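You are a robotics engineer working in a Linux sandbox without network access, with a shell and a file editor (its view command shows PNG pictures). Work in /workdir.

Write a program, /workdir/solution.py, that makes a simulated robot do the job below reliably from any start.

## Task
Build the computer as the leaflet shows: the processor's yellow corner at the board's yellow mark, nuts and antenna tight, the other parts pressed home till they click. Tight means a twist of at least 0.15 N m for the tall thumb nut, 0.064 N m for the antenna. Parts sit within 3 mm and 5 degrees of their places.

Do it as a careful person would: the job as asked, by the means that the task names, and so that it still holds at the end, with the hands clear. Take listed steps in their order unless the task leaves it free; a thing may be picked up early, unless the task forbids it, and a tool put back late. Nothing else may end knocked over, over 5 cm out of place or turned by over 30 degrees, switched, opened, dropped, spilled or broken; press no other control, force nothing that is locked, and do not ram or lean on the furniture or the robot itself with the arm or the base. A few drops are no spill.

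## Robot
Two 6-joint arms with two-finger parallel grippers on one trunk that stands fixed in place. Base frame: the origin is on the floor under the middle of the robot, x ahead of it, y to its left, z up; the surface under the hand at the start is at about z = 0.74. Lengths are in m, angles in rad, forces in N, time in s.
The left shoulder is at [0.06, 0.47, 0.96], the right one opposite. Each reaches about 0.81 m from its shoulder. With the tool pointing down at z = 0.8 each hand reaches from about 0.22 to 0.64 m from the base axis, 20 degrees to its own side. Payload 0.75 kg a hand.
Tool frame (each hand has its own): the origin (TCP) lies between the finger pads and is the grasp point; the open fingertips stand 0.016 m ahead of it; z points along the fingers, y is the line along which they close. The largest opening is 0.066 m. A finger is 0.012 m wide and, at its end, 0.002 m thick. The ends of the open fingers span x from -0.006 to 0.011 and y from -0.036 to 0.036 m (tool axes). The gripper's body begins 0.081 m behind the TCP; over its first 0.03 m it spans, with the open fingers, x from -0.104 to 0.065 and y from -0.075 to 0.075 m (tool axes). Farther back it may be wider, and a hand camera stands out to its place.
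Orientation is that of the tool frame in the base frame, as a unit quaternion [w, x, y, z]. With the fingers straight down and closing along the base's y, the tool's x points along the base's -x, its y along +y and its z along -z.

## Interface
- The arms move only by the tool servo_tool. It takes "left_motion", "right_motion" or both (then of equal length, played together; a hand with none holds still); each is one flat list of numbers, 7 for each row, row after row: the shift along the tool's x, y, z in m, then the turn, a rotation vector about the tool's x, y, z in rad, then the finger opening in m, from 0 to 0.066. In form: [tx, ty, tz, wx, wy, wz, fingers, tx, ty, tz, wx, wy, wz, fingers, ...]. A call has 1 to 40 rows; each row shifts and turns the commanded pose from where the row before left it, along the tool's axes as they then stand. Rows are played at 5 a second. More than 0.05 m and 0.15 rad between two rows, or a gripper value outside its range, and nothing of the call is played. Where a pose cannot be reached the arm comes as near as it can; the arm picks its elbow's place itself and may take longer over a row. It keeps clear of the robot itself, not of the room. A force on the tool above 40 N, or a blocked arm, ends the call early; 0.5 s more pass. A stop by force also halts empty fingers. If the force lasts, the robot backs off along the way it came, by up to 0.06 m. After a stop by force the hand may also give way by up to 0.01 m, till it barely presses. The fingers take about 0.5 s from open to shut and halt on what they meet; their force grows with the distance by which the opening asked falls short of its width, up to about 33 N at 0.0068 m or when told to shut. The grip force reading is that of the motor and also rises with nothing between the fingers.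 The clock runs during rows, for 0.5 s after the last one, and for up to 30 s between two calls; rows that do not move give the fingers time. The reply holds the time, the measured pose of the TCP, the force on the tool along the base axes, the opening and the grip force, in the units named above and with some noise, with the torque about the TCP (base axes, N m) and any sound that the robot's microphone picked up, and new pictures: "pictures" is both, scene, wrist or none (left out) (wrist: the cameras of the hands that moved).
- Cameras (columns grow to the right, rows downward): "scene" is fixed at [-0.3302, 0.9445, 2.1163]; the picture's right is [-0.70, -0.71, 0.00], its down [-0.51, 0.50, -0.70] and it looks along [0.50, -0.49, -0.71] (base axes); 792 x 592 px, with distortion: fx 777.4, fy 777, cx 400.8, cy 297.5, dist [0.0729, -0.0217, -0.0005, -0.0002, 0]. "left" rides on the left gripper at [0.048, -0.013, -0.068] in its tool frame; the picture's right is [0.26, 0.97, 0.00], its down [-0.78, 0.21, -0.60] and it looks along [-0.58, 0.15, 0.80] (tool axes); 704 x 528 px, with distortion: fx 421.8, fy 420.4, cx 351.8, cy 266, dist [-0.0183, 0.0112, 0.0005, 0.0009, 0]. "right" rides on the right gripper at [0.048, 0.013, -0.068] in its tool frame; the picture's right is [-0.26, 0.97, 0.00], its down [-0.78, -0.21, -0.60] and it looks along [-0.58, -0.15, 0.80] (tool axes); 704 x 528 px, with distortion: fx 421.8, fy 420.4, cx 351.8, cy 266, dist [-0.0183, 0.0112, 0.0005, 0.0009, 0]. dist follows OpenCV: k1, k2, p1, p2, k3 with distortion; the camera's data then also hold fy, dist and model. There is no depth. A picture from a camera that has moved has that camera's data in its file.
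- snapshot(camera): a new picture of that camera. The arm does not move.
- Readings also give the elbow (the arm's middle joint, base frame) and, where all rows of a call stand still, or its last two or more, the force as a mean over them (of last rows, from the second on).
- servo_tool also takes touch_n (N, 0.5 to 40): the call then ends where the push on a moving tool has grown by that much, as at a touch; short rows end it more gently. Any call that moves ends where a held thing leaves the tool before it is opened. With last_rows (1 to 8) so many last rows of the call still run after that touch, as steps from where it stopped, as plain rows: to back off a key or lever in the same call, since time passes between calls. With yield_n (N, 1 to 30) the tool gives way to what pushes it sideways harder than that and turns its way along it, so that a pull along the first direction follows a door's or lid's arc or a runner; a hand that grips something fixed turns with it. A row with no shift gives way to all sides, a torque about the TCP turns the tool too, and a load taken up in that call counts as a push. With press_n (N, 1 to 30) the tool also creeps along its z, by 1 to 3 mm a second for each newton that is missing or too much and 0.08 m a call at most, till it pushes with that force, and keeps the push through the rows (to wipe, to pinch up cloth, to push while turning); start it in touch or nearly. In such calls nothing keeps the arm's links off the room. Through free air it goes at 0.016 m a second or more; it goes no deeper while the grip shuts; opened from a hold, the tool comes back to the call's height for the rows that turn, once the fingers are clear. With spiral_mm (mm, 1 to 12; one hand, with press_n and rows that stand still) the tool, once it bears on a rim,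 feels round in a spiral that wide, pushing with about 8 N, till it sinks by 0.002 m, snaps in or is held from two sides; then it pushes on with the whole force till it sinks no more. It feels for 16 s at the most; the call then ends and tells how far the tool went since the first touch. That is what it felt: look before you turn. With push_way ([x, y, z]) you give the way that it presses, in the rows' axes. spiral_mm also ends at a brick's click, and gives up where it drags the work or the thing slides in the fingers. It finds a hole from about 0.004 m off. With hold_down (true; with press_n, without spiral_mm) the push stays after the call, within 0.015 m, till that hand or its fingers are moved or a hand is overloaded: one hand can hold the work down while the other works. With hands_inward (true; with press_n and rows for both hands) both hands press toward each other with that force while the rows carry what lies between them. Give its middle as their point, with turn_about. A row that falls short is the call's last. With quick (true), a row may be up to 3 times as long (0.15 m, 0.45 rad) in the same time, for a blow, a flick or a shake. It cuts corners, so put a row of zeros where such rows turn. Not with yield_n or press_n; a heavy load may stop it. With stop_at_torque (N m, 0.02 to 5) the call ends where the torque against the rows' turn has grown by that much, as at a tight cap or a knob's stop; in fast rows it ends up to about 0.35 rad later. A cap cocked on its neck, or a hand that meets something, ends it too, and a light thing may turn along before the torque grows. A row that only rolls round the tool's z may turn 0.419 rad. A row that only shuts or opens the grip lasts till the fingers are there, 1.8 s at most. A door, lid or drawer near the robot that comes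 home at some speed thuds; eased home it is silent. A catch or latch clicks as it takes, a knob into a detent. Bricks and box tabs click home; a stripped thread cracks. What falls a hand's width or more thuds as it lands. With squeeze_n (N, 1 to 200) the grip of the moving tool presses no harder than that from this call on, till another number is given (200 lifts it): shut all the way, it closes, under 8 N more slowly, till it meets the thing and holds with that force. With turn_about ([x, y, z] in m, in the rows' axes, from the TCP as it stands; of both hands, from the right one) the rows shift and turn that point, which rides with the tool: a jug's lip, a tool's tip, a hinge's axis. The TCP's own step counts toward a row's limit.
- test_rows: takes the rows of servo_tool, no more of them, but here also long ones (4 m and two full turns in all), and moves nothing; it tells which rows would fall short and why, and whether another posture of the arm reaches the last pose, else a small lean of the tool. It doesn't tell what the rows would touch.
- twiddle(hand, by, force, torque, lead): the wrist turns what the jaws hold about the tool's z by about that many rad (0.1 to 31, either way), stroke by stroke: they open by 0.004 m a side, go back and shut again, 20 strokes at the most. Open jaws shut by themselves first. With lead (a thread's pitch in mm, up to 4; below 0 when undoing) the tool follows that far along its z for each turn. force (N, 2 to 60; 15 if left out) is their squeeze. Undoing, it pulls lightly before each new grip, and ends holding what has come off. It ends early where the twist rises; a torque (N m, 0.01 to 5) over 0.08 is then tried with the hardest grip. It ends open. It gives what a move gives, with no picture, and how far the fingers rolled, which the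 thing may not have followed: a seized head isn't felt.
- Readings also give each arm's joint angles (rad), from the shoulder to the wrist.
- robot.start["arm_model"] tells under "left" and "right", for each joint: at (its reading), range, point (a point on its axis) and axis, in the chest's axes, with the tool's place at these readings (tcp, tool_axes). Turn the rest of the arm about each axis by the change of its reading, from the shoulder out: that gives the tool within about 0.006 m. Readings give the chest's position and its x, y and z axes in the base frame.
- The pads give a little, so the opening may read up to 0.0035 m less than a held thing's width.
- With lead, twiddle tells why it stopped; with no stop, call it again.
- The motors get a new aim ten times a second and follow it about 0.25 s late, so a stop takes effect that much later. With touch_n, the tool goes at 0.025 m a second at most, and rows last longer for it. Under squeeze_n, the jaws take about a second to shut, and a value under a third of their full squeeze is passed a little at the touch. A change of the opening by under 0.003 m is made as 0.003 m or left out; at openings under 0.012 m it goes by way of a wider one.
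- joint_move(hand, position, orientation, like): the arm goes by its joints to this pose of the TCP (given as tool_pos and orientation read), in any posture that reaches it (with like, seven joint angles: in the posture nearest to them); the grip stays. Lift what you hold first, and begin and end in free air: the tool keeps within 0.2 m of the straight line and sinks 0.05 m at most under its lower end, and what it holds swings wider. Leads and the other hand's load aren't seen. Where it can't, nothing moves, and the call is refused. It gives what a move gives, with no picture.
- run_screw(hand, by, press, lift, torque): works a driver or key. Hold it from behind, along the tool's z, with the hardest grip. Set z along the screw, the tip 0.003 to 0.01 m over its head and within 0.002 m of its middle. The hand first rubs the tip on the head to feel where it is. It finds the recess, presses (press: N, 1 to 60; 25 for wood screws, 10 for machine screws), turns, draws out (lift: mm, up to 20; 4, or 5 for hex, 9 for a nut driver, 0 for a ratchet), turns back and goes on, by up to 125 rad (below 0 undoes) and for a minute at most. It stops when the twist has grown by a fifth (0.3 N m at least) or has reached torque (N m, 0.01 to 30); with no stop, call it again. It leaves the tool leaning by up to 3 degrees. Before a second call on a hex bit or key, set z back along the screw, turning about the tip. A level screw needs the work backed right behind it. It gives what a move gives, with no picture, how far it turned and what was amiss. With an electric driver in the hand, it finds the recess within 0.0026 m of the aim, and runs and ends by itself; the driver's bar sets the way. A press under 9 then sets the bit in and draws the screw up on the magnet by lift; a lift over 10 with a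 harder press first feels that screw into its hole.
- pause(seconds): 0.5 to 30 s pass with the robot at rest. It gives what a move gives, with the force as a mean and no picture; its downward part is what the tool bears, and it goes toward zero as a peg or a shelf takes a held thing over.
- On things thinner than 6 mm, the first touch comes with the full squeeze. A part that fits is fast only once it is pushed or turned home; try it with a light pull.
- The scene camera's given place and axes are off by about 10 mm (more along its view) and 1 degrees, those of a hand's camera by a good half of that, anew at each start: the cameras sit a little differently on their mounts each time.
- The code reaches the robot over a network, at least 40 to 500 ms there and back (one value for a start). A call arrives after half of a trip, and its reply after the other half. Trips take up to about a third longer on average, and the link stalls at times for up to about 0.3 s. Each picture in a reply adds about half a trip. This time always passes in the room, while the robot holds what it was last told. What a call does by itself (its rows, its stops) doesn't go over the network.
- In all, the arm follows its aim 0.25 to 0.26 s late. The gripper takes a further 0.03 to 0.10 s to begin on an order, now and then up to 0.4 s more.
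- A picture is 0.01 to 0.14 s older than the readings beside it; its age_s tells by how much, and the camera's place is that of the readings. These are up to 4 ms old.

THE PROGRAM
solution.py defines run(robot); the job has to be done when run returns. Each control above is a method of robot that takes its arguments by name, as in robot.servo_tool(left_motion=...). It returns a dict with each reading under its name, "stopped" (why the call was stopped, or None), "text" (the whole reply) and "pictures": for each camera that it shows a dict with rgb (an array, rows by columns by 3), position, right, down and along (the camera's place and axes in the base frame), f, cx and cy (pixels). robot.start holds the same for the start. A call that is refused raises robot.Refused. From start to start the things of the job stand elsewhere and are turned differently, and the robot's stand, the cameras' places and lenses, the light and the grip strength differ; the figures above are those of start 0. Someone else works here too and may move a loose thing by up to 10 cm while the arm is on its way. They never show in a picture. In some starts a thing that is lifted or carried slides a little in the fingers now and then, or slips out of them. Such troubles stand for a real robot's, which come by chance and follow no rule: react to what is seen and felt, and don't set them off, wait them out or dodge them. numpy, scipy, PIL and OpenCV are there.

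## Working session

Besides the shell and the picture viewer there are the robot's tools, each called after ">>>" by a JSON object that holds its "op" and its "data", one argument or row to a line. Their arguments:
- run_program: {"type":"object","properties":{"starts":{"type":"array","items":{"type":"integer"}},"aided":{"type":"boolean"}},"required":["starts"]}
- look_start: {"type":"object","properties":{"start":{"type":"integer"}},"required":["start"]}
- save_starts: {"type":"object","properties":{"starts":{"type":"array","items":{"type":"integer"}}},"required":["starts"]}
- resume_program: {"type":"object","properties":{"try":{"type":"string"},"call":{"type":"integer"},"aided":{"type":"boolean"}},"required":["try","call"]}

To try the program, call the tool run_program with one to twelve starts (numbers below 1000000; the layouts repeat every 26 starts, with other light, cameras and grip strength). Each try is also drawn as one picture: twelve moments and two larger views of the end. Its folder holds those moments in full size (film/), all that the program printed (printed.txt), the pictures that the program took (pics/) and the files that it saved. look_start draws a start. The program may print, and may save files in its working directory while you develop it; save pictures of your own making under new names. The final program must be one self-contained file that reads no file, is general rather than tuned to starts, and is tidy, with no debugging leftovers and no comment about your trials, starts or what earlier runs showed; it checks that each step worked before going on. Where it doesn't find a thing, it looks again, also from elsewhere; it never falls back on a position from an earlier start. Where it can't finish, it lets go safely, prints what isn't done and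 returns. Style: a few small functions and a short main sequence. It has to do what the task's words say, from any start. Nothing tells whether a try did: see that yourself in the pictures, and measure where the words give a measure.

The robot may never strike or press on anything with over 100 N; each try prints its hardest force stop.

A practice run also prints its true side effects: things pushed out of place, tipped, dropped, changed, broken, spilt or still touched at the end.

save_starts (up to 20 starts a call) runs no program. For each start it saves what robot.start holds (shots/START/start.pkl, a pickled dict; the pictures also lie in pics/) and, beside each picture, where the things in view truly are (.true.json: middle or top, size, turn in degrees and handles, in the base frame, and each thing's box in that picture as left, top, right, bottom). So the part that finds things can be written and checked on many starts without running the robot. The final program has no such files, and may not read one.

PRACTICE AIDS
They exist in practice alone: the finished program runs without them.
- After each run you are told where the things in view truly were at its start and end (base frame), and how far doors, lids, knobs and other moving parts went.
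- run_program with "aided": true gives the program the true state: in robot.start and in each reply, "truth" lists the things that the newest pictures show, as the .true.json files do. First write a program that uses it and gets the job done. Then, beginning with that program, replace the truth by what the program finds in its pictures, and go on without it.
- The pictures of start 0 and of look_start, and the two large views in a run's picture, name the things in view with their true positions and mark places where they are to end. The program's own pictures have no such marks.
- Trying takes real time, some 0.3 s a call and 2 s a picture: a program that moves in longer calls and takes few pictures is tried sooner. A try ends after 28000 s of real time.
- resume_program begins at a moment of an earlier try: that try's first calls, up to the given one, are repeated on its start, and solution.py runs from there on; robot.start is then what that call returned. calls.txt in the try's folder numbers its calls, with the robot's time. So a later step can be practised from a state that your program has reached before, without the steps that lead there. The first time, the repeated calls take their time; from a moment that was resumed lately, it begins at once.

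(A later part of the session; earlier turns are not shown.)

```bash
cd /workdir && wc -l src/* && cat src/a_* src/b_* src/c_*
```

```text
   86 src/a_geometry.py
   95 src/b_solids.py
  134 src/c_parts.py
  297 src/d_vision.py
  101 src/e_belief.py
  202 src/f_arms.py
  123 src/g_moves.py
  144 src/h_desk.py
  157 src/i_finding.py
  249 src/j_taking.py
  193 src/k_fitting.py
  102 src/l_main.py
 1883 total
"""Builds the toy computer of the leaflet with two soft arms and their hand cameras.

Every part, the board and the fingers are known as 3D shapes. Fitting their edges to the hand
camera's pictures tells where a part stands, how it sits in the fingers and where its seat is.
"""
import copy
import itertools

import cv2
import numpy as np
from scipy.spatial import ConvexHull
from scipy.spatial.transform import Rotation

MM, DEG = 1e-3, np.pi / 180
TABLE_Z = 0.74
X, Y, Z = np.eye(3)
norm = np.linalg.norm


# ---------------------------------------------------------------- poses

def rot(vector):
    return cv2.Rodrigues(np.asarray(vector, float))[0]


def rotvec(R):
    return Rotation.from_matrix(R[:3, :3]).as_rotvec()


def pose(R=np.eye(3), p=(0, 0, 0)):
    T = np.eye(4)
    T[:3, :3], T[:3, 3] = R, p
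    return T


def shift(x=0.0, y=0.0, z=0.0):
    return pose(p=(x, y, z))


def turn(axis, angle):
    return pose(rot(axis * angle))


def inv(T):
    return pose(T[:3, :3].T, -T[:3, :3].T @ T[:3, 3])


def apply(T, points):
    return np.asarray(points) @ T[:3, :3].T + T[:3, 3]


def twist_of(T):
    return np.r_[T[:3, 3], rotvec(T)]


def moved(T, twist):
    """T shifted and turned along its own axes."""
    return T @ pose(rot(twist[3:]), twist[:3])


def adjoint(T):
    """Maps a small twist in T's own axes to the same motion in the axes that T is given in."""
    R, p = T[:3, :3], T[:3, 3]
    return np.block([[R, np.cross(p, R.T).T], [np.zeros((3, 3)), R]])


def yaw_of(T):
    return np.arctan2(T[1, 0] - T[0, 1], T[0, 0] + T[1, 1])


def tilt_of(T):
    return np.arccos(np.clip(T[2, 2], -1, 1))


def on_table(x, y, yaw, z=0.0):
    return shift(x, y, TABLE_Z + z) @ turn(Z, yaw)


def wrap(angle, period=2 * np.pi):
    return (angle + period / 2) % period - period / 2


def spread(mm, degrees):
    """Standard deviations of a twist, one column for each of its six ways."""
    return np.diag(np.r_[np.ones(3) * mm * MM, np.ones(3) * degrees * DEG])


# ---------------------------------------------------------------- shapes

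DULL, OUTLINED, SHARP = range(3)


class Solid:
    """A convex piece between two rings of corners (mm), with a colour. Pictures show none of its edges, its outline or all."""

    def __init__(self, lower, upper, colour, look=SHARP):
        lower, upper = np.array(lower, float) * MM, np.array(upper, float) * MM
        n = len(lower)
        ring, after = np.arange(n), (np.arange(n) + 1) % n
        self.corners, self.colour, self.look = np.r_[lower, upper], np.array(colour, float), look
        sides = np.cross(upper[after] - lower, upper - lower[after])
        caps = [np.cross(c - c[0], c[after] - c[0]).sum(0) for c in (lower, upper)]
        normals = np.r_[sides, caps]
        middles = np.r_[(lower + upper + lower[after] + upper[after]) / 4, [lower.mean(0), upper.mean(0)]]
        normals *= np.sign(np.sum(normals * (middles - self.corners.mean(0)), 1))[:, None]
        self.normals = normals / norm(normals, axis=1)[:, None]
        self.offsets = np.sum(self.normals * middles, 1)
        self.edges = self.corners[np.r_[np.c_[ring, after], np.c_[ring, after] + n, np.c_[after, after + n]]]
        self.edge_faces = np.r_[np.c_[ring, ring * 0 + n], np.c_[ring, ring * 0 + n + 1], np.c_[ring, after]]

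    def placed(self, T):
        twin = copy.copy(self)
        twin.corners, twin.edges, twin.normals = apply(T, self.corners), apply(T, self.edges), self.normals @ T[:3, :3].T
        twin.offsets = self.offsets + twin.normals @ T[:3, 3]
        return twin


def prism(outline, z, colour, taper=1.0, look=SHARP):
    outline = np.array(outline, float)
    top = outline.mean(0) + (outline - outline.mean(0)) * taper
    return Solid([(*p, z[0]) for p in outline], [(*p, z[1]) for p in top], colour, look)


def box(x, y, z, colour, look=SHARP):
    """Each extent is a pair (from, to), or a half size about zero."""
    x, y = [(-e, e) if np.isscalar(e) else e for e in (x, y)]
    return prism([(x[0], y[0]), (x[1], y[0]), (x[1], y[1]), (x[0], y[1])], z, colour, look=look)


def rounded(x, y, z, bevel, colour):
    """A box with all its edges cut off."""
    def ring(inset, height):
        a, b, c = x - inset, y - inset, bevel - 0.41 * inset
        return [(u * p, v * q, height) for u, v in ((1, 1), (-1, 1), (-1, -1), (1, -1)) for p, q in [(a, b - c), (a - c, b)][::u * v]]

    rings = [ring(bevel, z[0]), ring(0, z[0] + bevel), ring(0, z[1] - bevel), ring(bevel, z[1])]
    return [Solid(a, b, colour, OUTLINED) for a, b in zip(rings, rings[1:])]


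def post(x, y, radius, z, colour, taper=1.0, sides=20, look=SHARP):
    a = np.arange(sides) * 2 * np.pi / sides
    return prism(np.c_[x + radius * np.cos(a), y + radius * np.sin(a)], z, colour, taper, look)


def frame(x, y, inner, outer, z, colour, floor=None):
    """Four walls round a pocket, whose bottom may have a colour of its own."""
    (a, b), (c, d) = inner, outer
    pieces = [((-c, -a), (-d, d)), ((a, c), (-d, d)), ((-a, a), (-d, -b)), ((-a, a), (b, d))]
    walls = [box(np.add(u, x), np.add(v, y), z, colour) for u, v in pieces]
    return walls + ([box((x - a, x + a), (y - b, y + b), (z[0], z[1] - 2.5), floor, DULL)] if floor else [])


def pierced(x, radius, half, z, colour, sides=16):
    """A plate with a round hole in its middle."""
    a = np.arange(sides + 1) * 2 * np.pi / sides
    rays = np.c_[np.cos(a), np.sin(a)]
    inner, outer = rays * radius + (x, 0), rays / np.abs(rays).max(1)[:, None] * half + (x, 0)
    return [prism([inner[k], outer[k], outer[k + 1], inner[k + 1]], z, colour) for k in range(sides)]


class Shape:
    """Solids that move together."""

    def __init__(self, solids):
        self.solids = solids
        self.first_face = first = np.cumsum([0] + [len(s.normals) for s in solids])[:-1]
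        self.corners = np.concatenate([s.corners for s in solids])
        self.first_corner = np.cumsum([0] + [len(s.corners) for s in solids])[:-1]
        self.normals = np.concatenate([s.normals for s in solids])
        self.offsets = np.concatenate([s.offsets for s in solids])
        self.edges = np.concatenate([s.edges for s in solids])
        self.edge_faces = np.concatenate([s.edge_faces + k for s, k in zip(solids, first)])
        a, b = self.normals[self.edge_faces.T]
        self.looks = np.minimum(np.concatenate([[s.look] * len(s.edges) for s in solids]), np.where(np.sum(a * b, 1) > 0.8, OUTLINED, SHARP))
        self.low, self.high = self.corners.min(0), self.corners.max(0)
        self.middle = (self.low + self.high) / 2

    def distance(self, points):
        """How far points lie outside the shape, at least."""
        beyond = points @ self.normals.T - self.offsets
        return np.maximum.reduceat(beyond, self.first_face, 1).min(1)


# ---------------------------------------------------------------- the kit (mm; x away from the robot, y left)

TABLE, GREEN, GOLD, CREAM = (160, 192, 218), (50, 112, 76), (182, 155, 65), (235, 238, 225)
RED, WHITE, GREY, BLUE = (160, 58, 52), (215, 222, 222), (175, 190, 197), (53, 102, 175)
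YELLOW, TRAY, CAGE, STEEL = (215, 190, 68), (78, 82, 88), (140, 150, 160), (195, 198, 200)
BLACK, BRASS, COPPER, ORANGE = (50, 53, 58), (115, 95, 35), (120, 72, 45), (185, 108, 55)
TEAL, PURPLE, SHROUD, DARK = (50, 145, 157), (112, 70, 175), (75, 82, 93), (22, 24, 26)
ALLOY = (160, 163, 163)
DECK, PCB, STUD = 10.5, 20.0, 46.0


def tint(colour, factor):
    return tuple(np.multiply(colour, factor))


def slot(x, y, inner, outer, colour):
    return frame(x, y, inner, outer, (PCB, PCB + 6.8), colour, tint(colour, 0.5))


def board():
    solids = [box((-169.4, 79.2), (-181.4, 117.2), (3, DECK), TRAY), box((-162.6, 72.4), (-118.3, 109.6), (PCB - 0.3, PCB), GREEN),
              *frame(0, 0, (21, 21), (25, 25), (PCB, 25.5), CREAM), box(21, 21, (PCB, 22.6), tint(CREAM, 0.85)),
              box(18, 18, (22.6, 22.7), GOLD), prism([(-18.7, 35.2), (-35.2, 35.2), (-35.2, 18.7)], (PCB, PCB + 0.1), YELLOW),
              *slot(-90, 20, (2.6, 45.1), (4.55, 48.4), GREY), *slot(-150, 35, (2.6, 17.6), (4.55, 20.9), BLUE),
              *frame(-122, -96.1, (31.5, 11.7), (35, 13.9), (PCB, 22.5), BLACK),
              *frame(-80.1, -155, (2.8, 6.5), (7.9, 12), (DECK, 22.5), STEEL, DARK),
              post(-140.1, -155, 5.85, (DECK, 20.6), BRASS, sides=6), post(-140.1, -155, 2.85, (20.6, 27.8), BRASS)]
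    for s in (-1, 1):
        solids += slot(-2.1, 58 * s, (66, 2.55), (69.3, 4.55), WHITE) + slot(-2.1, 81 * s, (66, 2.55), (69.3, 4.55), RED)
        solids += [post(STUD * s, 0, 4.95, (PCB, 28), tint(GREEN, 0.8)), post(STUD * s, 0, 4.95, (28, 28.1), STEEL),
                   post(STUD * s, 0, 3, (28.1, 42), STEEL)]
        solids += frame(19.9, -151.4 + 15.5 * s, (35.6, 4.6), (41.9, 12), (DECK, 32.7), CAGE, DARK)
    return solids + [box((-22, 61.8), (-155, -147.8), (DECK, 32.7), CAGE)]


def processor():
    return [box(18, 18, (0, 0.4), GREEN, DULL), box(19.9, 19.9, (0.4, 1.9), GREEN, OUTLINED), box(16.75, 16.75, (1.9, 5.1), GREEN, DULL),
            box(16.75, 16.75, (5.1, 5.2), ALLOY), prism([(-15.5, 15.5), (-4.4, 15.5), (-15.5, 4.4)], (5.8, 5.85), YELLOW)]


def pedestal():
    return [box(24.8, 24.8, (0, 3.6), TRAY, OUTLINED), box(12, 12, (3.6, 16), tint(TRAY, 0.7), DULL)]


def cooler():
    solids = [box(28, 28, (0, 5.2), COPPER), box(26, 26, (5.2, 5.7), tint(COPPER, 0.5), DULL)]
    solids += [box(28, (y - 0.75, y + 0.75), (5.2, 28), ALLOY, SHARP if abs(y) > 22 else DULL) for y in np.linspace(-27.25, 27.25, 15)]
    for s in (-1, 1):
        solids += pierced(STUD * s, 3.9, (10, 11), (0, 3), ALLOY) + [box((28 * s, 36 * s), 11, (0, 3), ALLOY)]
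    return solids


def nut():
    return [post(0, 0, 5.95, (0, 29.3), BLACK), post(0, 0, 10.45, (29.3, 39.1), BLACK), post(0, 0, 10.45, (39.1, 40), BLACK, 0.91),
            post(0, 0, 3.2, (40, 40.05), DARK)]


def fan():
    struts = [box(x, y, (0, 0.1), BLACK, DULL) for x, y in ((25, 2), (2, 25), (8, 8))]
    return struts + [box(28, 28, (0.2, 15.5), BLACK), post(0, 0, 23, (15.5, 16), ORANGE, look=DULL), post(0, 0, 23, (0.1, 0.2), COPPER, look=DULL)]


def memory(colour):
    labels = [box((5 * s, 55 * s), 3.6, (20.3, 27.2), BLACK) for s in (-1, 1)]
    return [box(64.5, 0.8, (0, 6), GOLD), box(66.2, 3.45, (6, 36), colour)] + labels


def drive():
    return [box(35, 4, (0, 100), TEAL)]


def flash():
    return [box(2.3, 6, (0, 12.2), STEEL)] + rounded(4.35, 9.35, (12.2, 51.2), 1.2, YELLOW)


def antenna():
    return [post(0, 0, 7.7, (0, 12), BRASS), post(0, 0, 6.75, (12, 52.5), BLACK, 0.965), post(0, 0, 6.5, (52.5, 93), BLACK, 0.66)]


def heat_sink():
    fins = [box(31, (y - 1.05, y + 1.05), (6.9, 15.1), PURPLE) for y in np.linspace(-9.95, 9.95, 5)]
    return fins + [box(31, 11, (0, 6.9), PURPLE), box(28, 10, (6.9, 13), tint(PURPLE, 0.4), DULL)]


def graphics_card():
    fans = [post(0, 0, 29, (0, 0.05), DARK, sides=28).placed(shift(-0.0258, 0.038 * s, 0.0395) @ turn(Y, -np.pi / 2)) for s in (-1, 1)]
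    return fans + [box(0.8, 44, (0, 7), GOLD), box(0.9, 80, (7, 75), tint(GREEN, 0.5)), box((-25.8, -1), 79.7, (9.3, 71.8), SHROUD)]


def sound_card():
    return [box(0.8, 16.6, (0, 7), GOLD), box(0.9, 49.7, (7, 55.7), BLUE, OUTLINED), box(3.8, 34.9, (8.3, 46.3), BLUE, OUTLINED)]


def rack(x, y, height):
    return [box(x, y, (0, height), TRAY)]


def memory_rack():
    return rack(75, 75, 20)


def drive_rack():
    return rack(43, 50, 22)


def holder():
    return rack(18, 55, 15)


def card_rack():
    return rack(55, 90, 26)


def trunk():
    """The room that the robot keeps its hands out of."""
    shoulders = [post(60, y, 115, (810, 1000), DARK, sides=12, look=DULL) for y in (-470, 470)]
    return shoulders + [box((-300, 160), 600, (740, 810), TABLE, DULL)]


def hand(gap):
    """Fingers, rail, cameras and wrist in the tool frame."""
    def strut(tip, knee, y, z):
        rings = ((tip, (0, 1.8), 17.6), (knee, y, z))
        return [[(x[0], y[0], z), (x[0], y[1], z), (x[1], y[1], z), (x[1], y[0], z)] for x, y, z in rings]

    pieces = [(*strut((8.5, 2), (19.55, 9.95), (4.9, 27), -39), SHARP), (*strut((-1.3, 3), (-25, -9.3), (6.4, 23.5), -48), SHARP)]
    for knuckle in ([(19, -36.5), (25, -45), (27.5, -51), (27, -57), (21, -60), (10, -42)],
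                    [(-22, -40), (-30, -51), (-30, -57), (-21, -60), (-8, -46)], [(-21, -58), (21, -58), (21, -82), (-21, -82)]):
        pieces.append(([(x, 5, z) for x, z in knuckle], [(x, 25, z) for x, z in knuckle], DULL))
    fingers = [Solid(*(np.array([a, b]) + (0, gap / MM / 2, 0)) * (1, s, 1), DARK, look) for a, b, look in pieces for s in (-1, 1)]
    body = [((-30, 24), 75, (-115, -81)), ((-104, -30), 25, (-160, -96)), ((-35, 35), 35, (-215, -115)), ((24, 62), 25, (-100, -86))]
    return fingers + [box(*extents, DARK, DULL) for extents in body]
```

```bash
cd /workdir && cat src/d_* src/e_*
```

```text
# ---------------------------------------------------------------- seeing

CHROMA = 2.0 * np.eye(3) - 1.0 / 3


class View:
    """One picture without its distortion. T is the camera's pose in the base frame."""

    def __init__(self, picture, T, gain=1.0, camera=None):
        self.T, self.camera = T, camera
        self.f, self.c = np.array([picture["f"], picture["fy"]]), np.array([picture["cx"], picture["cy"]])
        K = np.array([[self.f[0], 0, self.c[0]], [0, self.f[1], self.c[1]], [0, 0, 1]])
        self.size = np.array(picture["rgb"].shape[1::-1])
        maps = cv2.initUndistortRectifyMap(K, np.array(picture["dist"], float), None, K, tuple(self.size), cv2.CV_32F)
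        rgb = cv2.remap(np.float32(picture["rgb"]), *maps, cv2.INTER_CUBIC, borderMode=cv2.BORDER_REPLICATE)
        self.rgb = np.float32(rgb * gain)
        self.blurs = {}

    def blurred(self, sigma):
        if sigma not in self.blurs:
            self.blurs[sigma] = cv2.GaussianBlur(self.rgb, (0, 0), sigma) @ np.float32(CHROMA)
        return self.blurs[sigma]

    def sample(self, pixels, sigma):
        flat = np.float32(pixels.reshape(len(pixels), -1, 2))
        colours = cv2.remap(self.blurred(sigma), flat, None, cv2.INTER_LINEAR, borderMode=cv2.BORDER_REPLICATE)
        return colours.reshape(*pixels.shape[:-1], 3)

    def pixels(self, points):
        """Where points given in the camera's axes appear."""
        return points[..., :2] / np.maximum(points[..., 2:], 1e-3) * self.f + self.c

    def rays(self, pixels):
        return np.c_[(pixels - self.c) / self.f, np.ones(len(pixels))]

    def ground(self, pixels, height):
        """Where pixels lie on a level plane that far above the table."""
        rays = self.rays(pixels) @ self.T[:3, :3].T
        return self.T[:3, 3] + rays * ((TABLE_Z + height - self.T[2, 3]) / np.minimum(rays[:, 2], -1e-3))[:, None]

    def inside(self, pixels, margin=4):
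        return np.all((pixels > margin) & (pixels < self.size - 1 - margin), -1)


def render(view, scene, pixels):
    """Nearness (1 / depth), colour and owner of what `scene`, pairs of shape and pose, shows at pixels."""
    rays = view.rays(pixels)
    near, owner = np.zeros(len(rays)), np.full(len(rays), -1)
    colour = np.tile(np.array(TABLE, float), (len(rays), 1))
    u, v = np.ascontiguousarray(pixels.T)
    for index, (shape, T) in enumerate(scene):
        C = inv(view.T) @ T
        eye, corners = inv(C)[:3, 3], apply(C, shape.corners)
        seen = view.pixels(corners)
        low, high = np.minimum.reduceat(seen, shape.first_corner), np.maximum.reduceat(seen, shape.first_corner)
        shown = np.maximum.reduceat(corners[:, 2], shape.first_corner) > 0
        shown &= np.all((high > pixels.min(0)) & (low < pixels.max(0)), 1)
        for k in np.flatnonzero(shown):
            solid = shape.solids[k]
            mine = np.flatnonzero((u > low[k, 0]) & (u < high[k, 0]) & (v > low[k, 1]) & (v < high[k, 1]))
            room = solid.offsets - solid.normals @ eye
            front = room < 0
            if not len(mine) or not front.any():
                continue
            w = (solid.normals @ C[:3, :3].T / room[:, None]) @ rays[mine].T
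            enter = w[front].min(0)
            hit = enter > np.maximum(w[~front].max(0), near[mine])
            up = (solid.normals[front] @ T[2, :3])[w[front][:, hit].argmin(0)]
            near[mine[hit]], owner[mine[hit]] = enter[hit], index
            colour[mine[hit]] = solid.colour * (0.68 + 0.32 * np.maximum(up, -0.5))[:, None]
    return near, colour, owner


class Edges:
    """Points on the visible edges of the first body of a scene, with the step in colour expected across them."""

    def __init__(self, view, scene, spacing=4.0, most=900, margin=4):
        shape, T = scene[0]
        C = inv(view.T) @ T
        facing = (shape.offsets < shape.normals @ inv(C)[:3, 3])[shape.edge_faces].sum(1)
        ends = apply(C, shape.edges)
        ids = np.flatnonzero((facing > 0) & (facing <= shape.looks))
        depth = np.maximum(ends[ids, :, 2].mean(1), 0.04)
        length = norm(ends[ids, 1] - ends[ids, 0], axis=1) / depth * view.f[0]
        count = np.clip(np.round(length / spacing), length > 1.5, 150).astype(int)
        along = (np.arange(count.sum()) - np.repeat(np.cumsum(count) - count, count) + 0.5) / np.repeat(count, count)
        ids = np.repeat(ids, count)
        way = ends[ids, 1] - ends[ids, 0]
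        points = ends[ids, 0] + way * along[:, None]
        pixels = view.pixels(points)
        tangent = view.pixels(points + way * 1e-3) - pixels
        across = tangent[:, ::-1] * (-1, 1) / (norm(tangent, axis=1)[:, None] + 1e-12)
        keep = np.flatnonzero((points[:, 2] > 0.015) & view.inside(pixels, margin))
        step = np.zeros((len(points), 3))
        if len(keep):
            p, a = pixels[keep], across[keep]
            near, colour, owner = render(view, scene, np.r_[p, p + 1.2 * a, p - 1.2 * a])
            near, colour, owner = near.reshape(3, -1), colour.reshape(3, -1, 3), owner.reshape(3, -1)
            step[keep] = (colour[1] - colour[2]) @ CHROMA
            clear = (near[0] * (points[keep, 2] - 0.2 * MM) < 1) & np.any(owner[1:] == 0, 0)
            keep = keep[clear & (norm(step[keep], axis=1) > 0.15 * colour[1:].mean((0, 2)) + 12)]
        if len(keep) > most:
            keep = keep[np.linspace(0, len(keep) - 1, most).astype(int)]
        self.points, self.across, self.step = apply(inv(C), points[keep]), across[keep], step[keep]
        self.ids, self.along, self.count = ids[keep], along[keep], len(keep)

    def response(self, change):
        """How well changes in colour (edge points first, colour last) agree with the expected steps."""
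        size = norm(self.step, axis=1)
        along = np.einsum("n...c,nc->n...", change, np.float32(self.step / size[:, None]))
        agreement = along / (np.sqrt(np.einsum("...c,...c", change, change)) + 4)
        return (along.T / size).T * np.abs(agreement)

    def flow(self, view, C):
        """Pixels of the points with the body at C in the camera's axes, and their change per twist."""
        points = apply(C, self.points)
        n = self.across * view.f / points[:, 2:]
        pull = np.c_[n, -np.sum(n * points[:, :2], 1) / points[:, 2]] @ C[:3, :3]
        return view.pixels(points), np.c_[pull, np.cross(self.points, pull)]

    def match(self, view, pixels, reach):
        """Distance across each edge to the best step in the picture, and how good that step is."""
        offsets = np.arange(-reach - 1.5, reach + 1.6, 0.5)
        line = view.sample(pixels[:, None] + self.across[:, None] * offsets[:, None], 0.7)
        offsets, score = offsets[2:-2], self.response(line[:, 4:] - line[:, :-4])
        left, middle, right = score[:, :-2], score[:, 1:-1], score[:, 2:]
        peaks = np.clip(middle / 0.22, 0, 1) * (middle >= left) * (middle > right)
        best = np.argmax((peaks + 0.3 * middle * (peaks > 0)) * np.exp(-0.5 * (offsets[1:-1] / reach) ** 2), 1)
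        left, middle, right, peaks = [a[np.arange(self.count), best] for a in (left, middle, right, peaks)]
        fine = 0.25 * (left - right) / np.minimum(left - 2 * middle + right, -1e-6)
        return offsets[1:-1][best] + np.clip(fine, -0.25, 0.25), peaks * view.inside(pixels)


def search(view, scene, freedom):
    """The pose, within the spread `freedom` about its present one, at which the first body's edges fit best."""
    T, rng = scene[0][1], np.random.default_rng(0)
    edges = Edges(view, scene, 5.0, 220, -30)
    if edges.count < 10:
        return T
    C = inv(view.T) @ T
    sways, ways = np.linalg.svd(edges.flow(view, C)[1] @ freedom / np.sqrt(edges.count), full_matrices=False)[1:]
    if norm(sways) < 1.2:
        return T
    freedom, pool, scale, width = freedom @ ways.T, np.zeros((1, 6)), np.ones(6), np.clip(norm(sways) / 3, 1.0, 12)
    tries = 12000 if sways[2] > 12 else 1200
    while True:
        pool = np.r_[pool, pool[rng.integers(len(pool), size=tries)] + rng.normal(size=(tries, 6)) * scale * (sways > 0.5)]
        twists = pool @ freedom.T
        turned = C[:3, :3] @ Rotation.from_rotvec(twists[:, 3:]).as_matrix()
        points = (edges.points @ turned.reshape(-1, 3).T).reshape(edges.count, -1, 3) + apply(C, twists[:, :3])
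        pixels, across = view.pixels(points), edges.across[:, None] * max(width, 1.2)
        sigma = max(0.7, round(width * 0.6))
        change = view.sample(pixels + across, sigma) - view.sample(pixels - across, sigma)
        score = np.clip(edges.response(change) / 0.4, -0.3, 1).mean(0) - 0.003 * np.sum(pool ** 2, 1)
        pool = pool[np.argsort(-score)[:20]]
        if width < 0.9:
            return moved(T, freedom @ pool[0])
        scale = np.minimum(0.6, 1.2 * width / (sways + 1e-6))
        width, tries = width * 0.65, np.clip(tries // 2, 400, 2000)


def refine(view, scene, freedom, prior):
    """Fits the first body of the scene, which may leave `prior` by the twist freedom @ u with u ~ N(0, 1).

    Gives the share of its edge points that fit, their number, u and the covariance of u.
    """
    u = np.linalg.solve(freedom, twist_of(inv(prior) @ scene[0][1]))
    for step, reach in enumerate((4, 2.5, 1.5, 1.5)):
        edges = Edges(view, scene) if step % 2 == 0 else edges
        if not edges.count:
            return 0.0, 0, u, np.eye(6)
        pixels, flow = edges.flow(view, inv(view.T) @ scene[0][1])
        (distance, good), J, du = edges.match(view, pixels, reach), flow @ freedom, 0 * u
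        for _ in range(6):
            weight = 0.5 * good / (1 + ((distance - J @ du) / (0.45 * reach)) ** 2) ** 2
            normal = J.T @ (J * weight[:, None]) + np.eye(6)
            du = np.linalg.solve(normal, J.T @ (weight * distance) - u)
        u = u + du
        scene[0] = (scene[0][0], moved(prior, freedom @ u))
    return np.mean(good * (np.abs(distance) < 1.2)), edges.count, u, np.linalg.inv(normal)


def hues(rgb):
    """Colours in units in which about 1 is a clear difference, whatever the shade."""
    total = rgb.sum(-1) + 60
    return np.stack([np.log(total) / 0.4, (rgb[..., 0] - rgb[..., 1]) / total / 0.05, (rgb[..., 1] - rgb[..., 2]) / total / 0.05], -1)


def likeness(seen, expected):
    size = 1 + 0.2 * norm(expected[..., 1:], axis=-1)
    return np.exp(-0.5 * np.sum((seen - expected) ** 2, -1) / size ** 2)


def stencil(view, shape, T):
    """Points (in its own axes) that show a shape and the table round it, their hues and their weights."""
    corners = view.pixels(apply(inv(view.T) @ T, shape.corners))
    low, high = corners.min(0), corners.max(0)
    grid = np.stack(np.meshgrid(*np.linspace(low - 0.2 * (high - low), high + 0.2 * (high - low), 22).T), -1).reshape(-1, 2)
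    near, colour, owner = render(view, [(shape, T)], grid)
    on = owner == 0
    points = np.where(on[:, None], apply(view.T, view.rays(grid) / np.maximum(near, 1e-3)[:, None]), view.ground(grid, 0))
    round_it = cv2.dilate(np.uint8(on).reshape(22, 22), np.ones((5, 5))).ravel() > on
    kind = np.unique(np.round(hues(colour) / 2), axis=0, return_inverse=True)[1].ravel()
    weight = on / np.sqrt(np.bincount(kind)[kind])
    weight = 0.7 * weight / max(weight.sum(), 1e-9) + 0.3 * round_it / max(round_it.sum(), 1)
    keep = np.flatnonzero(weight)[::2]
    return apply(inv(T), points[keep]), hues(colour[keep]), weight[keep] / weight[keep].sum()


def spot(view, shape, yaws, scene, count=3):
    """The likeliest poses of a shape on the table by the colours of a picture, where `scene` hides nothing."""
    step = np.clip(np.min((shape.high - shape.low)[:2]) / 7, 4 * MM, 16 * MM)
    places = np.stack(np.meshgrid(np.arange(0.2, 0.9, step), np.arange(-0.7, 0.7, step), TABLE_Z), -1).reshape(-1, 3)
    pixels = view.pixels(apply(inv(view.T), places + shape.middle * Z))
    shown = view.inside(pixels) & (norm(places - view.T[:3, 3], axis=1) < 0.62)
    places, pixels = places[shown], pixels[shown]
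    colours = hues(cv2.GaussianBlur(view.rgb, (0, 0), 1.0))
    busy = cv2.dilate(np.uint8(likeness(colours, hues(np.array(TABLE))) < 0.6), np.ones((7, 7)))
    places = places[busy[tuple(np.int32(pixels).T[::-1])] > 0]
    grid = np.stack(np.meshgrid(*[np.arange(0, n, 4.0) for n in view.size]), -1)
    free = render(view, scene, grid.reshape(-1, 2))[2].reshape(grid.shape[:2]) < 0
    colours[..., 0] += 99 * (cv2.resize(np.uint8(free), tuple(view.size), interpolation=cv2.INTER_NEAREST) == 0)
    cells, found = np.unique(np.round(places / 0.25), axis=0, return_inverse=True)[1].ravel(), []
    for here in (places[cells == k] for k in np.unique(cells)):
        for yaw in yaws:
            points, expected, weight = stencil(view, shape, on_table(*here.mean(0)[:2], yaw))
            pixels = view.pixels(apply(inv(view.T), points @ rot(Z * yaw).T) + (here @ view.T[:3, :3])[:, None])
            seen = cv2.remap(colours, np.float32(pixels), None, cv2.INTER_NEAREST, borderValue=99)
            score = (likeness(seen, np.float32(expected)) + 0.35 * (seen[..., 0] > 90)) @ weight
            found += [(score[k], *here[k, :2], yaw) for k in np.argsort(-score)[:30]]
    best = []
    for score, x, y, yaw in sorted(found, reverse=True):
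        if len(best) < count and all(norm((x, y) - T[:2, 3]) > 4 * step or abs(wrap(yaw - yaw_of(T))) > 1 for _, T in best):
            best.append((score, on_table(x, y, yaw)))
    return best


class Novelty:
    """Rates poses of a shape by how much of a picture it explains that `scene` does not."""

    def __init__(self, view, shape, scene):
        grid = np.stack(np.meshgrid(*[np.arange(0, n, 2.0) for n in view.size]), -1)
        near, colour, _ = render(view, scene, grid.reshape(-1, 2))
        seen, expected = hues(cv2.GaussianBlur(view.rgb, (0, 0), 1.0)[::2, ::2]), hues(colour).reshape(*grid.shape[:2], 3)
        known = np.max([likeness(seen, np.roll(expected, by, (0, 1))) for by in itertools.product((-2, 0, 2), repeat=2)], 0)
        turns = Rotation.random(150, 0).as_matrix()
        points, colours, areas = zip(*(aspect(view, shape, R) for R in turns))
        palette, kinds = np.unique(np.round(np.concatenate(colours)), axis=0, return_inverse=True)
        self.view, self.near, self.ways = view, near.reshape(known.shape), turns[:, 2]
        self.points, self.kinds, self.areas = np.float32(points), kinds.reshape(len(turns), -1), areas / np.mean(areas)
        self.gains = np.float32([np.sqrt(likeness(seen, hue)) - 1.3 * known + 0.2 for hue in palette])

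    def __call__(self, R, middles):
        C = inv(self.view.T)
        R, middles = np.float32(C[:3, :3] @ R), np.float32(apply(C, middles))
        k = np.argmax(np.einsum("nij,ni->nj", R, middles) @ self.ways.T, 1)
        points = self.points[k] @ R.transpose(0, 2, 1) + middles[:, None]
        pixels = self.view.pixels(points)
        shown = self.view.inside(pixels)
        u, v = np.int32(pixels * shown[..., None] / 2 + 0.5).transpose(2, 0, 1)
        shown &= self.near[v, u] * (points[..., 2] - 4 * MM) < 1
        return np.mean(self.gains[self.kinds[k], v, u] * shown, 1) * self.areas[k] * (0.3 / np.maximum(middles[:, 2], 0.2)) ** 2


def aspect(view, shape, R):
    """Points that show a shape turned by R in the camera's axes, from its middle; their hues; and the area that it covers."""
    C = shift(z=0.3) @ pose(R) @ shift(*-shape.middle)
    corners = view.pixels(apply(C, shape.corners))
    pixels = np.random.default_rng(0).uniform(corners.min(0), corners.max(0), (500, 2))
    near, colour, owner = render(view, [(shape, view.T @ C)], pixels)
    on = np.resize(np.flatnonzero(owner == 0), 80)
    points = apply(inv(C), view.rays(pixels[on]) / near[on, None]) - shape.middle
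    return points, hues(colour[on]), np.mean(owner == 0) * np.prod(np.ptp(corners, axis=0))


def pick_out(ratings, shape, around, flat):
    """The best rated poses of a shape near a place, on the table or over it: lying flat on one of its sides, or else anyhow."""
    rng, size, tries = np.random.default_rng(len(ratings)), norm(shape.high - shape.low), 40
    corners, R = shape.corners[ConvexHull(shape.corners).vertices] - shape.middle, Rotation.random(800 * tries, rng)
    if flat:
        R = Rotation.from_rotvec(rng.uniform(-np.pi, np.pi, (len(R), 1)) * Z) * Rotation.create_group("O")[rng.integers(24, size=len(R))]
    R, places = R.as_matrix(), np.c_[rng.normal(around, 0.06, (len(R), 2)), rng.uniform(-0.04, 0.05, len(R))]
    for step in 1.5 * 0.7 ** np.arange(11):
        places[:, 2] = np.maximum(places[:, 2], 0)
        middles = places + Z * (TABLE_Z - (R[:, 2] @ corners.T).min(1, keepdims=True))
        score = np.mean([rate(R, middles) for rate in ratings], 0) - 8 * norm(places[:, :2] - around, axis=1) ** 2
        best = np.argmax(score.reshape(-1, tries), 1) + np.arange(0, len(R), tries)
        best = best[np.argsort(-score[best])[:int(35 + 180 * step)]]
        found, best = [(score[k], pose(R[k], middles[k])) for k in best], np.repeat(best, tries)
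        noise = rng.normal(size=(len(best), 6)) * step * np.resize(np.linspace(0, 1, tries), len(best))[:, None]
        R, places = Rotation.from_rotvec(noise[:, 3:] * (Z if flat else 1)).as_matrix() @ R[best], places[best] + noise[:, :3] * size * 0.3
    distinct = []
    for score, T in found:
        if all(norm((T - U)[:3, 3]) > size / 6 or T[:3, 2] @ U[:3, 2] < 0.93 for _, U in distinct):
            distinct.append((score, T))
    return [(score, T @ shift(*-shape.middle)) for score, T in distinct[:4]]


# ---------------------------------------------------------------- what is known, and how well

def planar(mm, degrees):
    return spread((mm, mm, 0), (0, 0, degrees))


class Body:
    """Something rigid whose pose `local` in the frame of its parent is estimated."""

    def __init__(self, world, name, solids=None):
        self.world, self.name, self.shape = world, name, solids and Shape(solids)
        self.parent = self.local = None
        self.slots = slice(len(world.cov), len(world.cov) + 6)
        world.cov = np.pad(world.cov, (0, 6))
        world.bodies.append(self)

    def put(self, parent, local, doubt):
        self.parent, self.local = parent, local
        self.world.cov[self.slots], self.world.cov[:, self.slots] = 0, 0
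        self.loosen(doubt)

    def loosen(self, doubt):
        self.world.cov[self.slots, self.slots] += doubt @ doubt.T

    def doubts(self):
        """By how much it may have moved since it was last seen: as a rule, and at worst."""
        return [spread(0, 0)]

    def correct(self, change):
        self.local = moved(self.local, change)

    def known(self):
        return self.local is not None and (self.parent is None or self.parent.known())

    def pose(self):
        return self.parent.pose() @ self.local if self.parent else self.local

    def jacobian(self):
        """Its twist, in its own axes, for a change of the whole estimate."""
        J = adjoint(inv(self.local)) @ self.parent.jacobian() if self.parent else np.zeros((6, len(self.world.cov)))
        J[:, self.slots] += np.eye(6)
        return J

    def family(self):
        """The body and what stands in it or is held by it."""
        return [self] + [b for b in self.world.bodies if b.parent is self and b.shape and b.local is not None]

    def whole(self):
        return Shape(self.shape.solids + [s.placed(b.local) for b in self.family()[1:] for s in b.shape.solids])


class World:
    """A Kalman filter over the poses of all things, the arms' joint errors and the cameras' mounts."""

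    def __init__(self):
        self.bodies, self.cov = [], np.zeros((0, 0))

    def scene(self, without=()):
        return [(b.shape, b.pose()) for b in self.bodies if b.shape and b.known() and b not in without]

    def estimate(self):
        return self.cov.copy(), [dict(vars(b)) for b in self.bodies]

    def restore(self, estimate):
        self.cov = estimate[0].copy()
        for body, state in zip(self.bodies, estimate[1]):
            vars(body).update(state)

    def measure(self, view, body, least):
        """Searches a picture for a body; gives the share of its edges that fit, and learns from them if it is at least `least`."""
        view.T, T = view.camera.pose(), body.pose()
        scene = [(body.whole(), T)] + self.scene(body.family())
        J = body.jacobian() - adjoint(inv(T) @ view.T) @ view.camera.jacobian()
        freedom = np.linalg.cholesky(J @ self.cov @ J.T + spread(0.1, 0.04) ** 2)
        scene[0] = (scene[0][0], search(view, scene, freedom))
        share, count, u, left = refine(view, scene, freedom, T)
        DEBUG(view, scene, body, share, count, u)
        share *= count >= 20 and norm(u) < 6
        if share >= least:
            gain = np.linalg.solve(freedom, J @ self.cov).T
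            self.cov = self.cov - gain @ (np.eye(6) - left) @ gain.T
            for b in self.bodies:
                if b.local is not None:
                    b.correct(gain[b.slots] @ u)
        return share

    def fit(self, body, *views, doubts=None, least=0.35):
        """Fits a body to pictures of one moment, allowing for the least doubt that explains them; gives the best share, or 0."""
        before = after = self.estimate()
        best = [0.0]
        for doubt, enough in zip(doubts or body.doubts(), (1, 0.65, 0.5)):
            if np.mean(best) < enough:
                body.loosen(doubt)
                shares = [self.measure(view, body, least) for view in views]
                if max(shares) >= least and np.mean(shares) > 1.15 * np.mean(best):
                    best, after = shares, self.estimate()
                self.restore(before)
        self.restore(after)
        return max(best)
```

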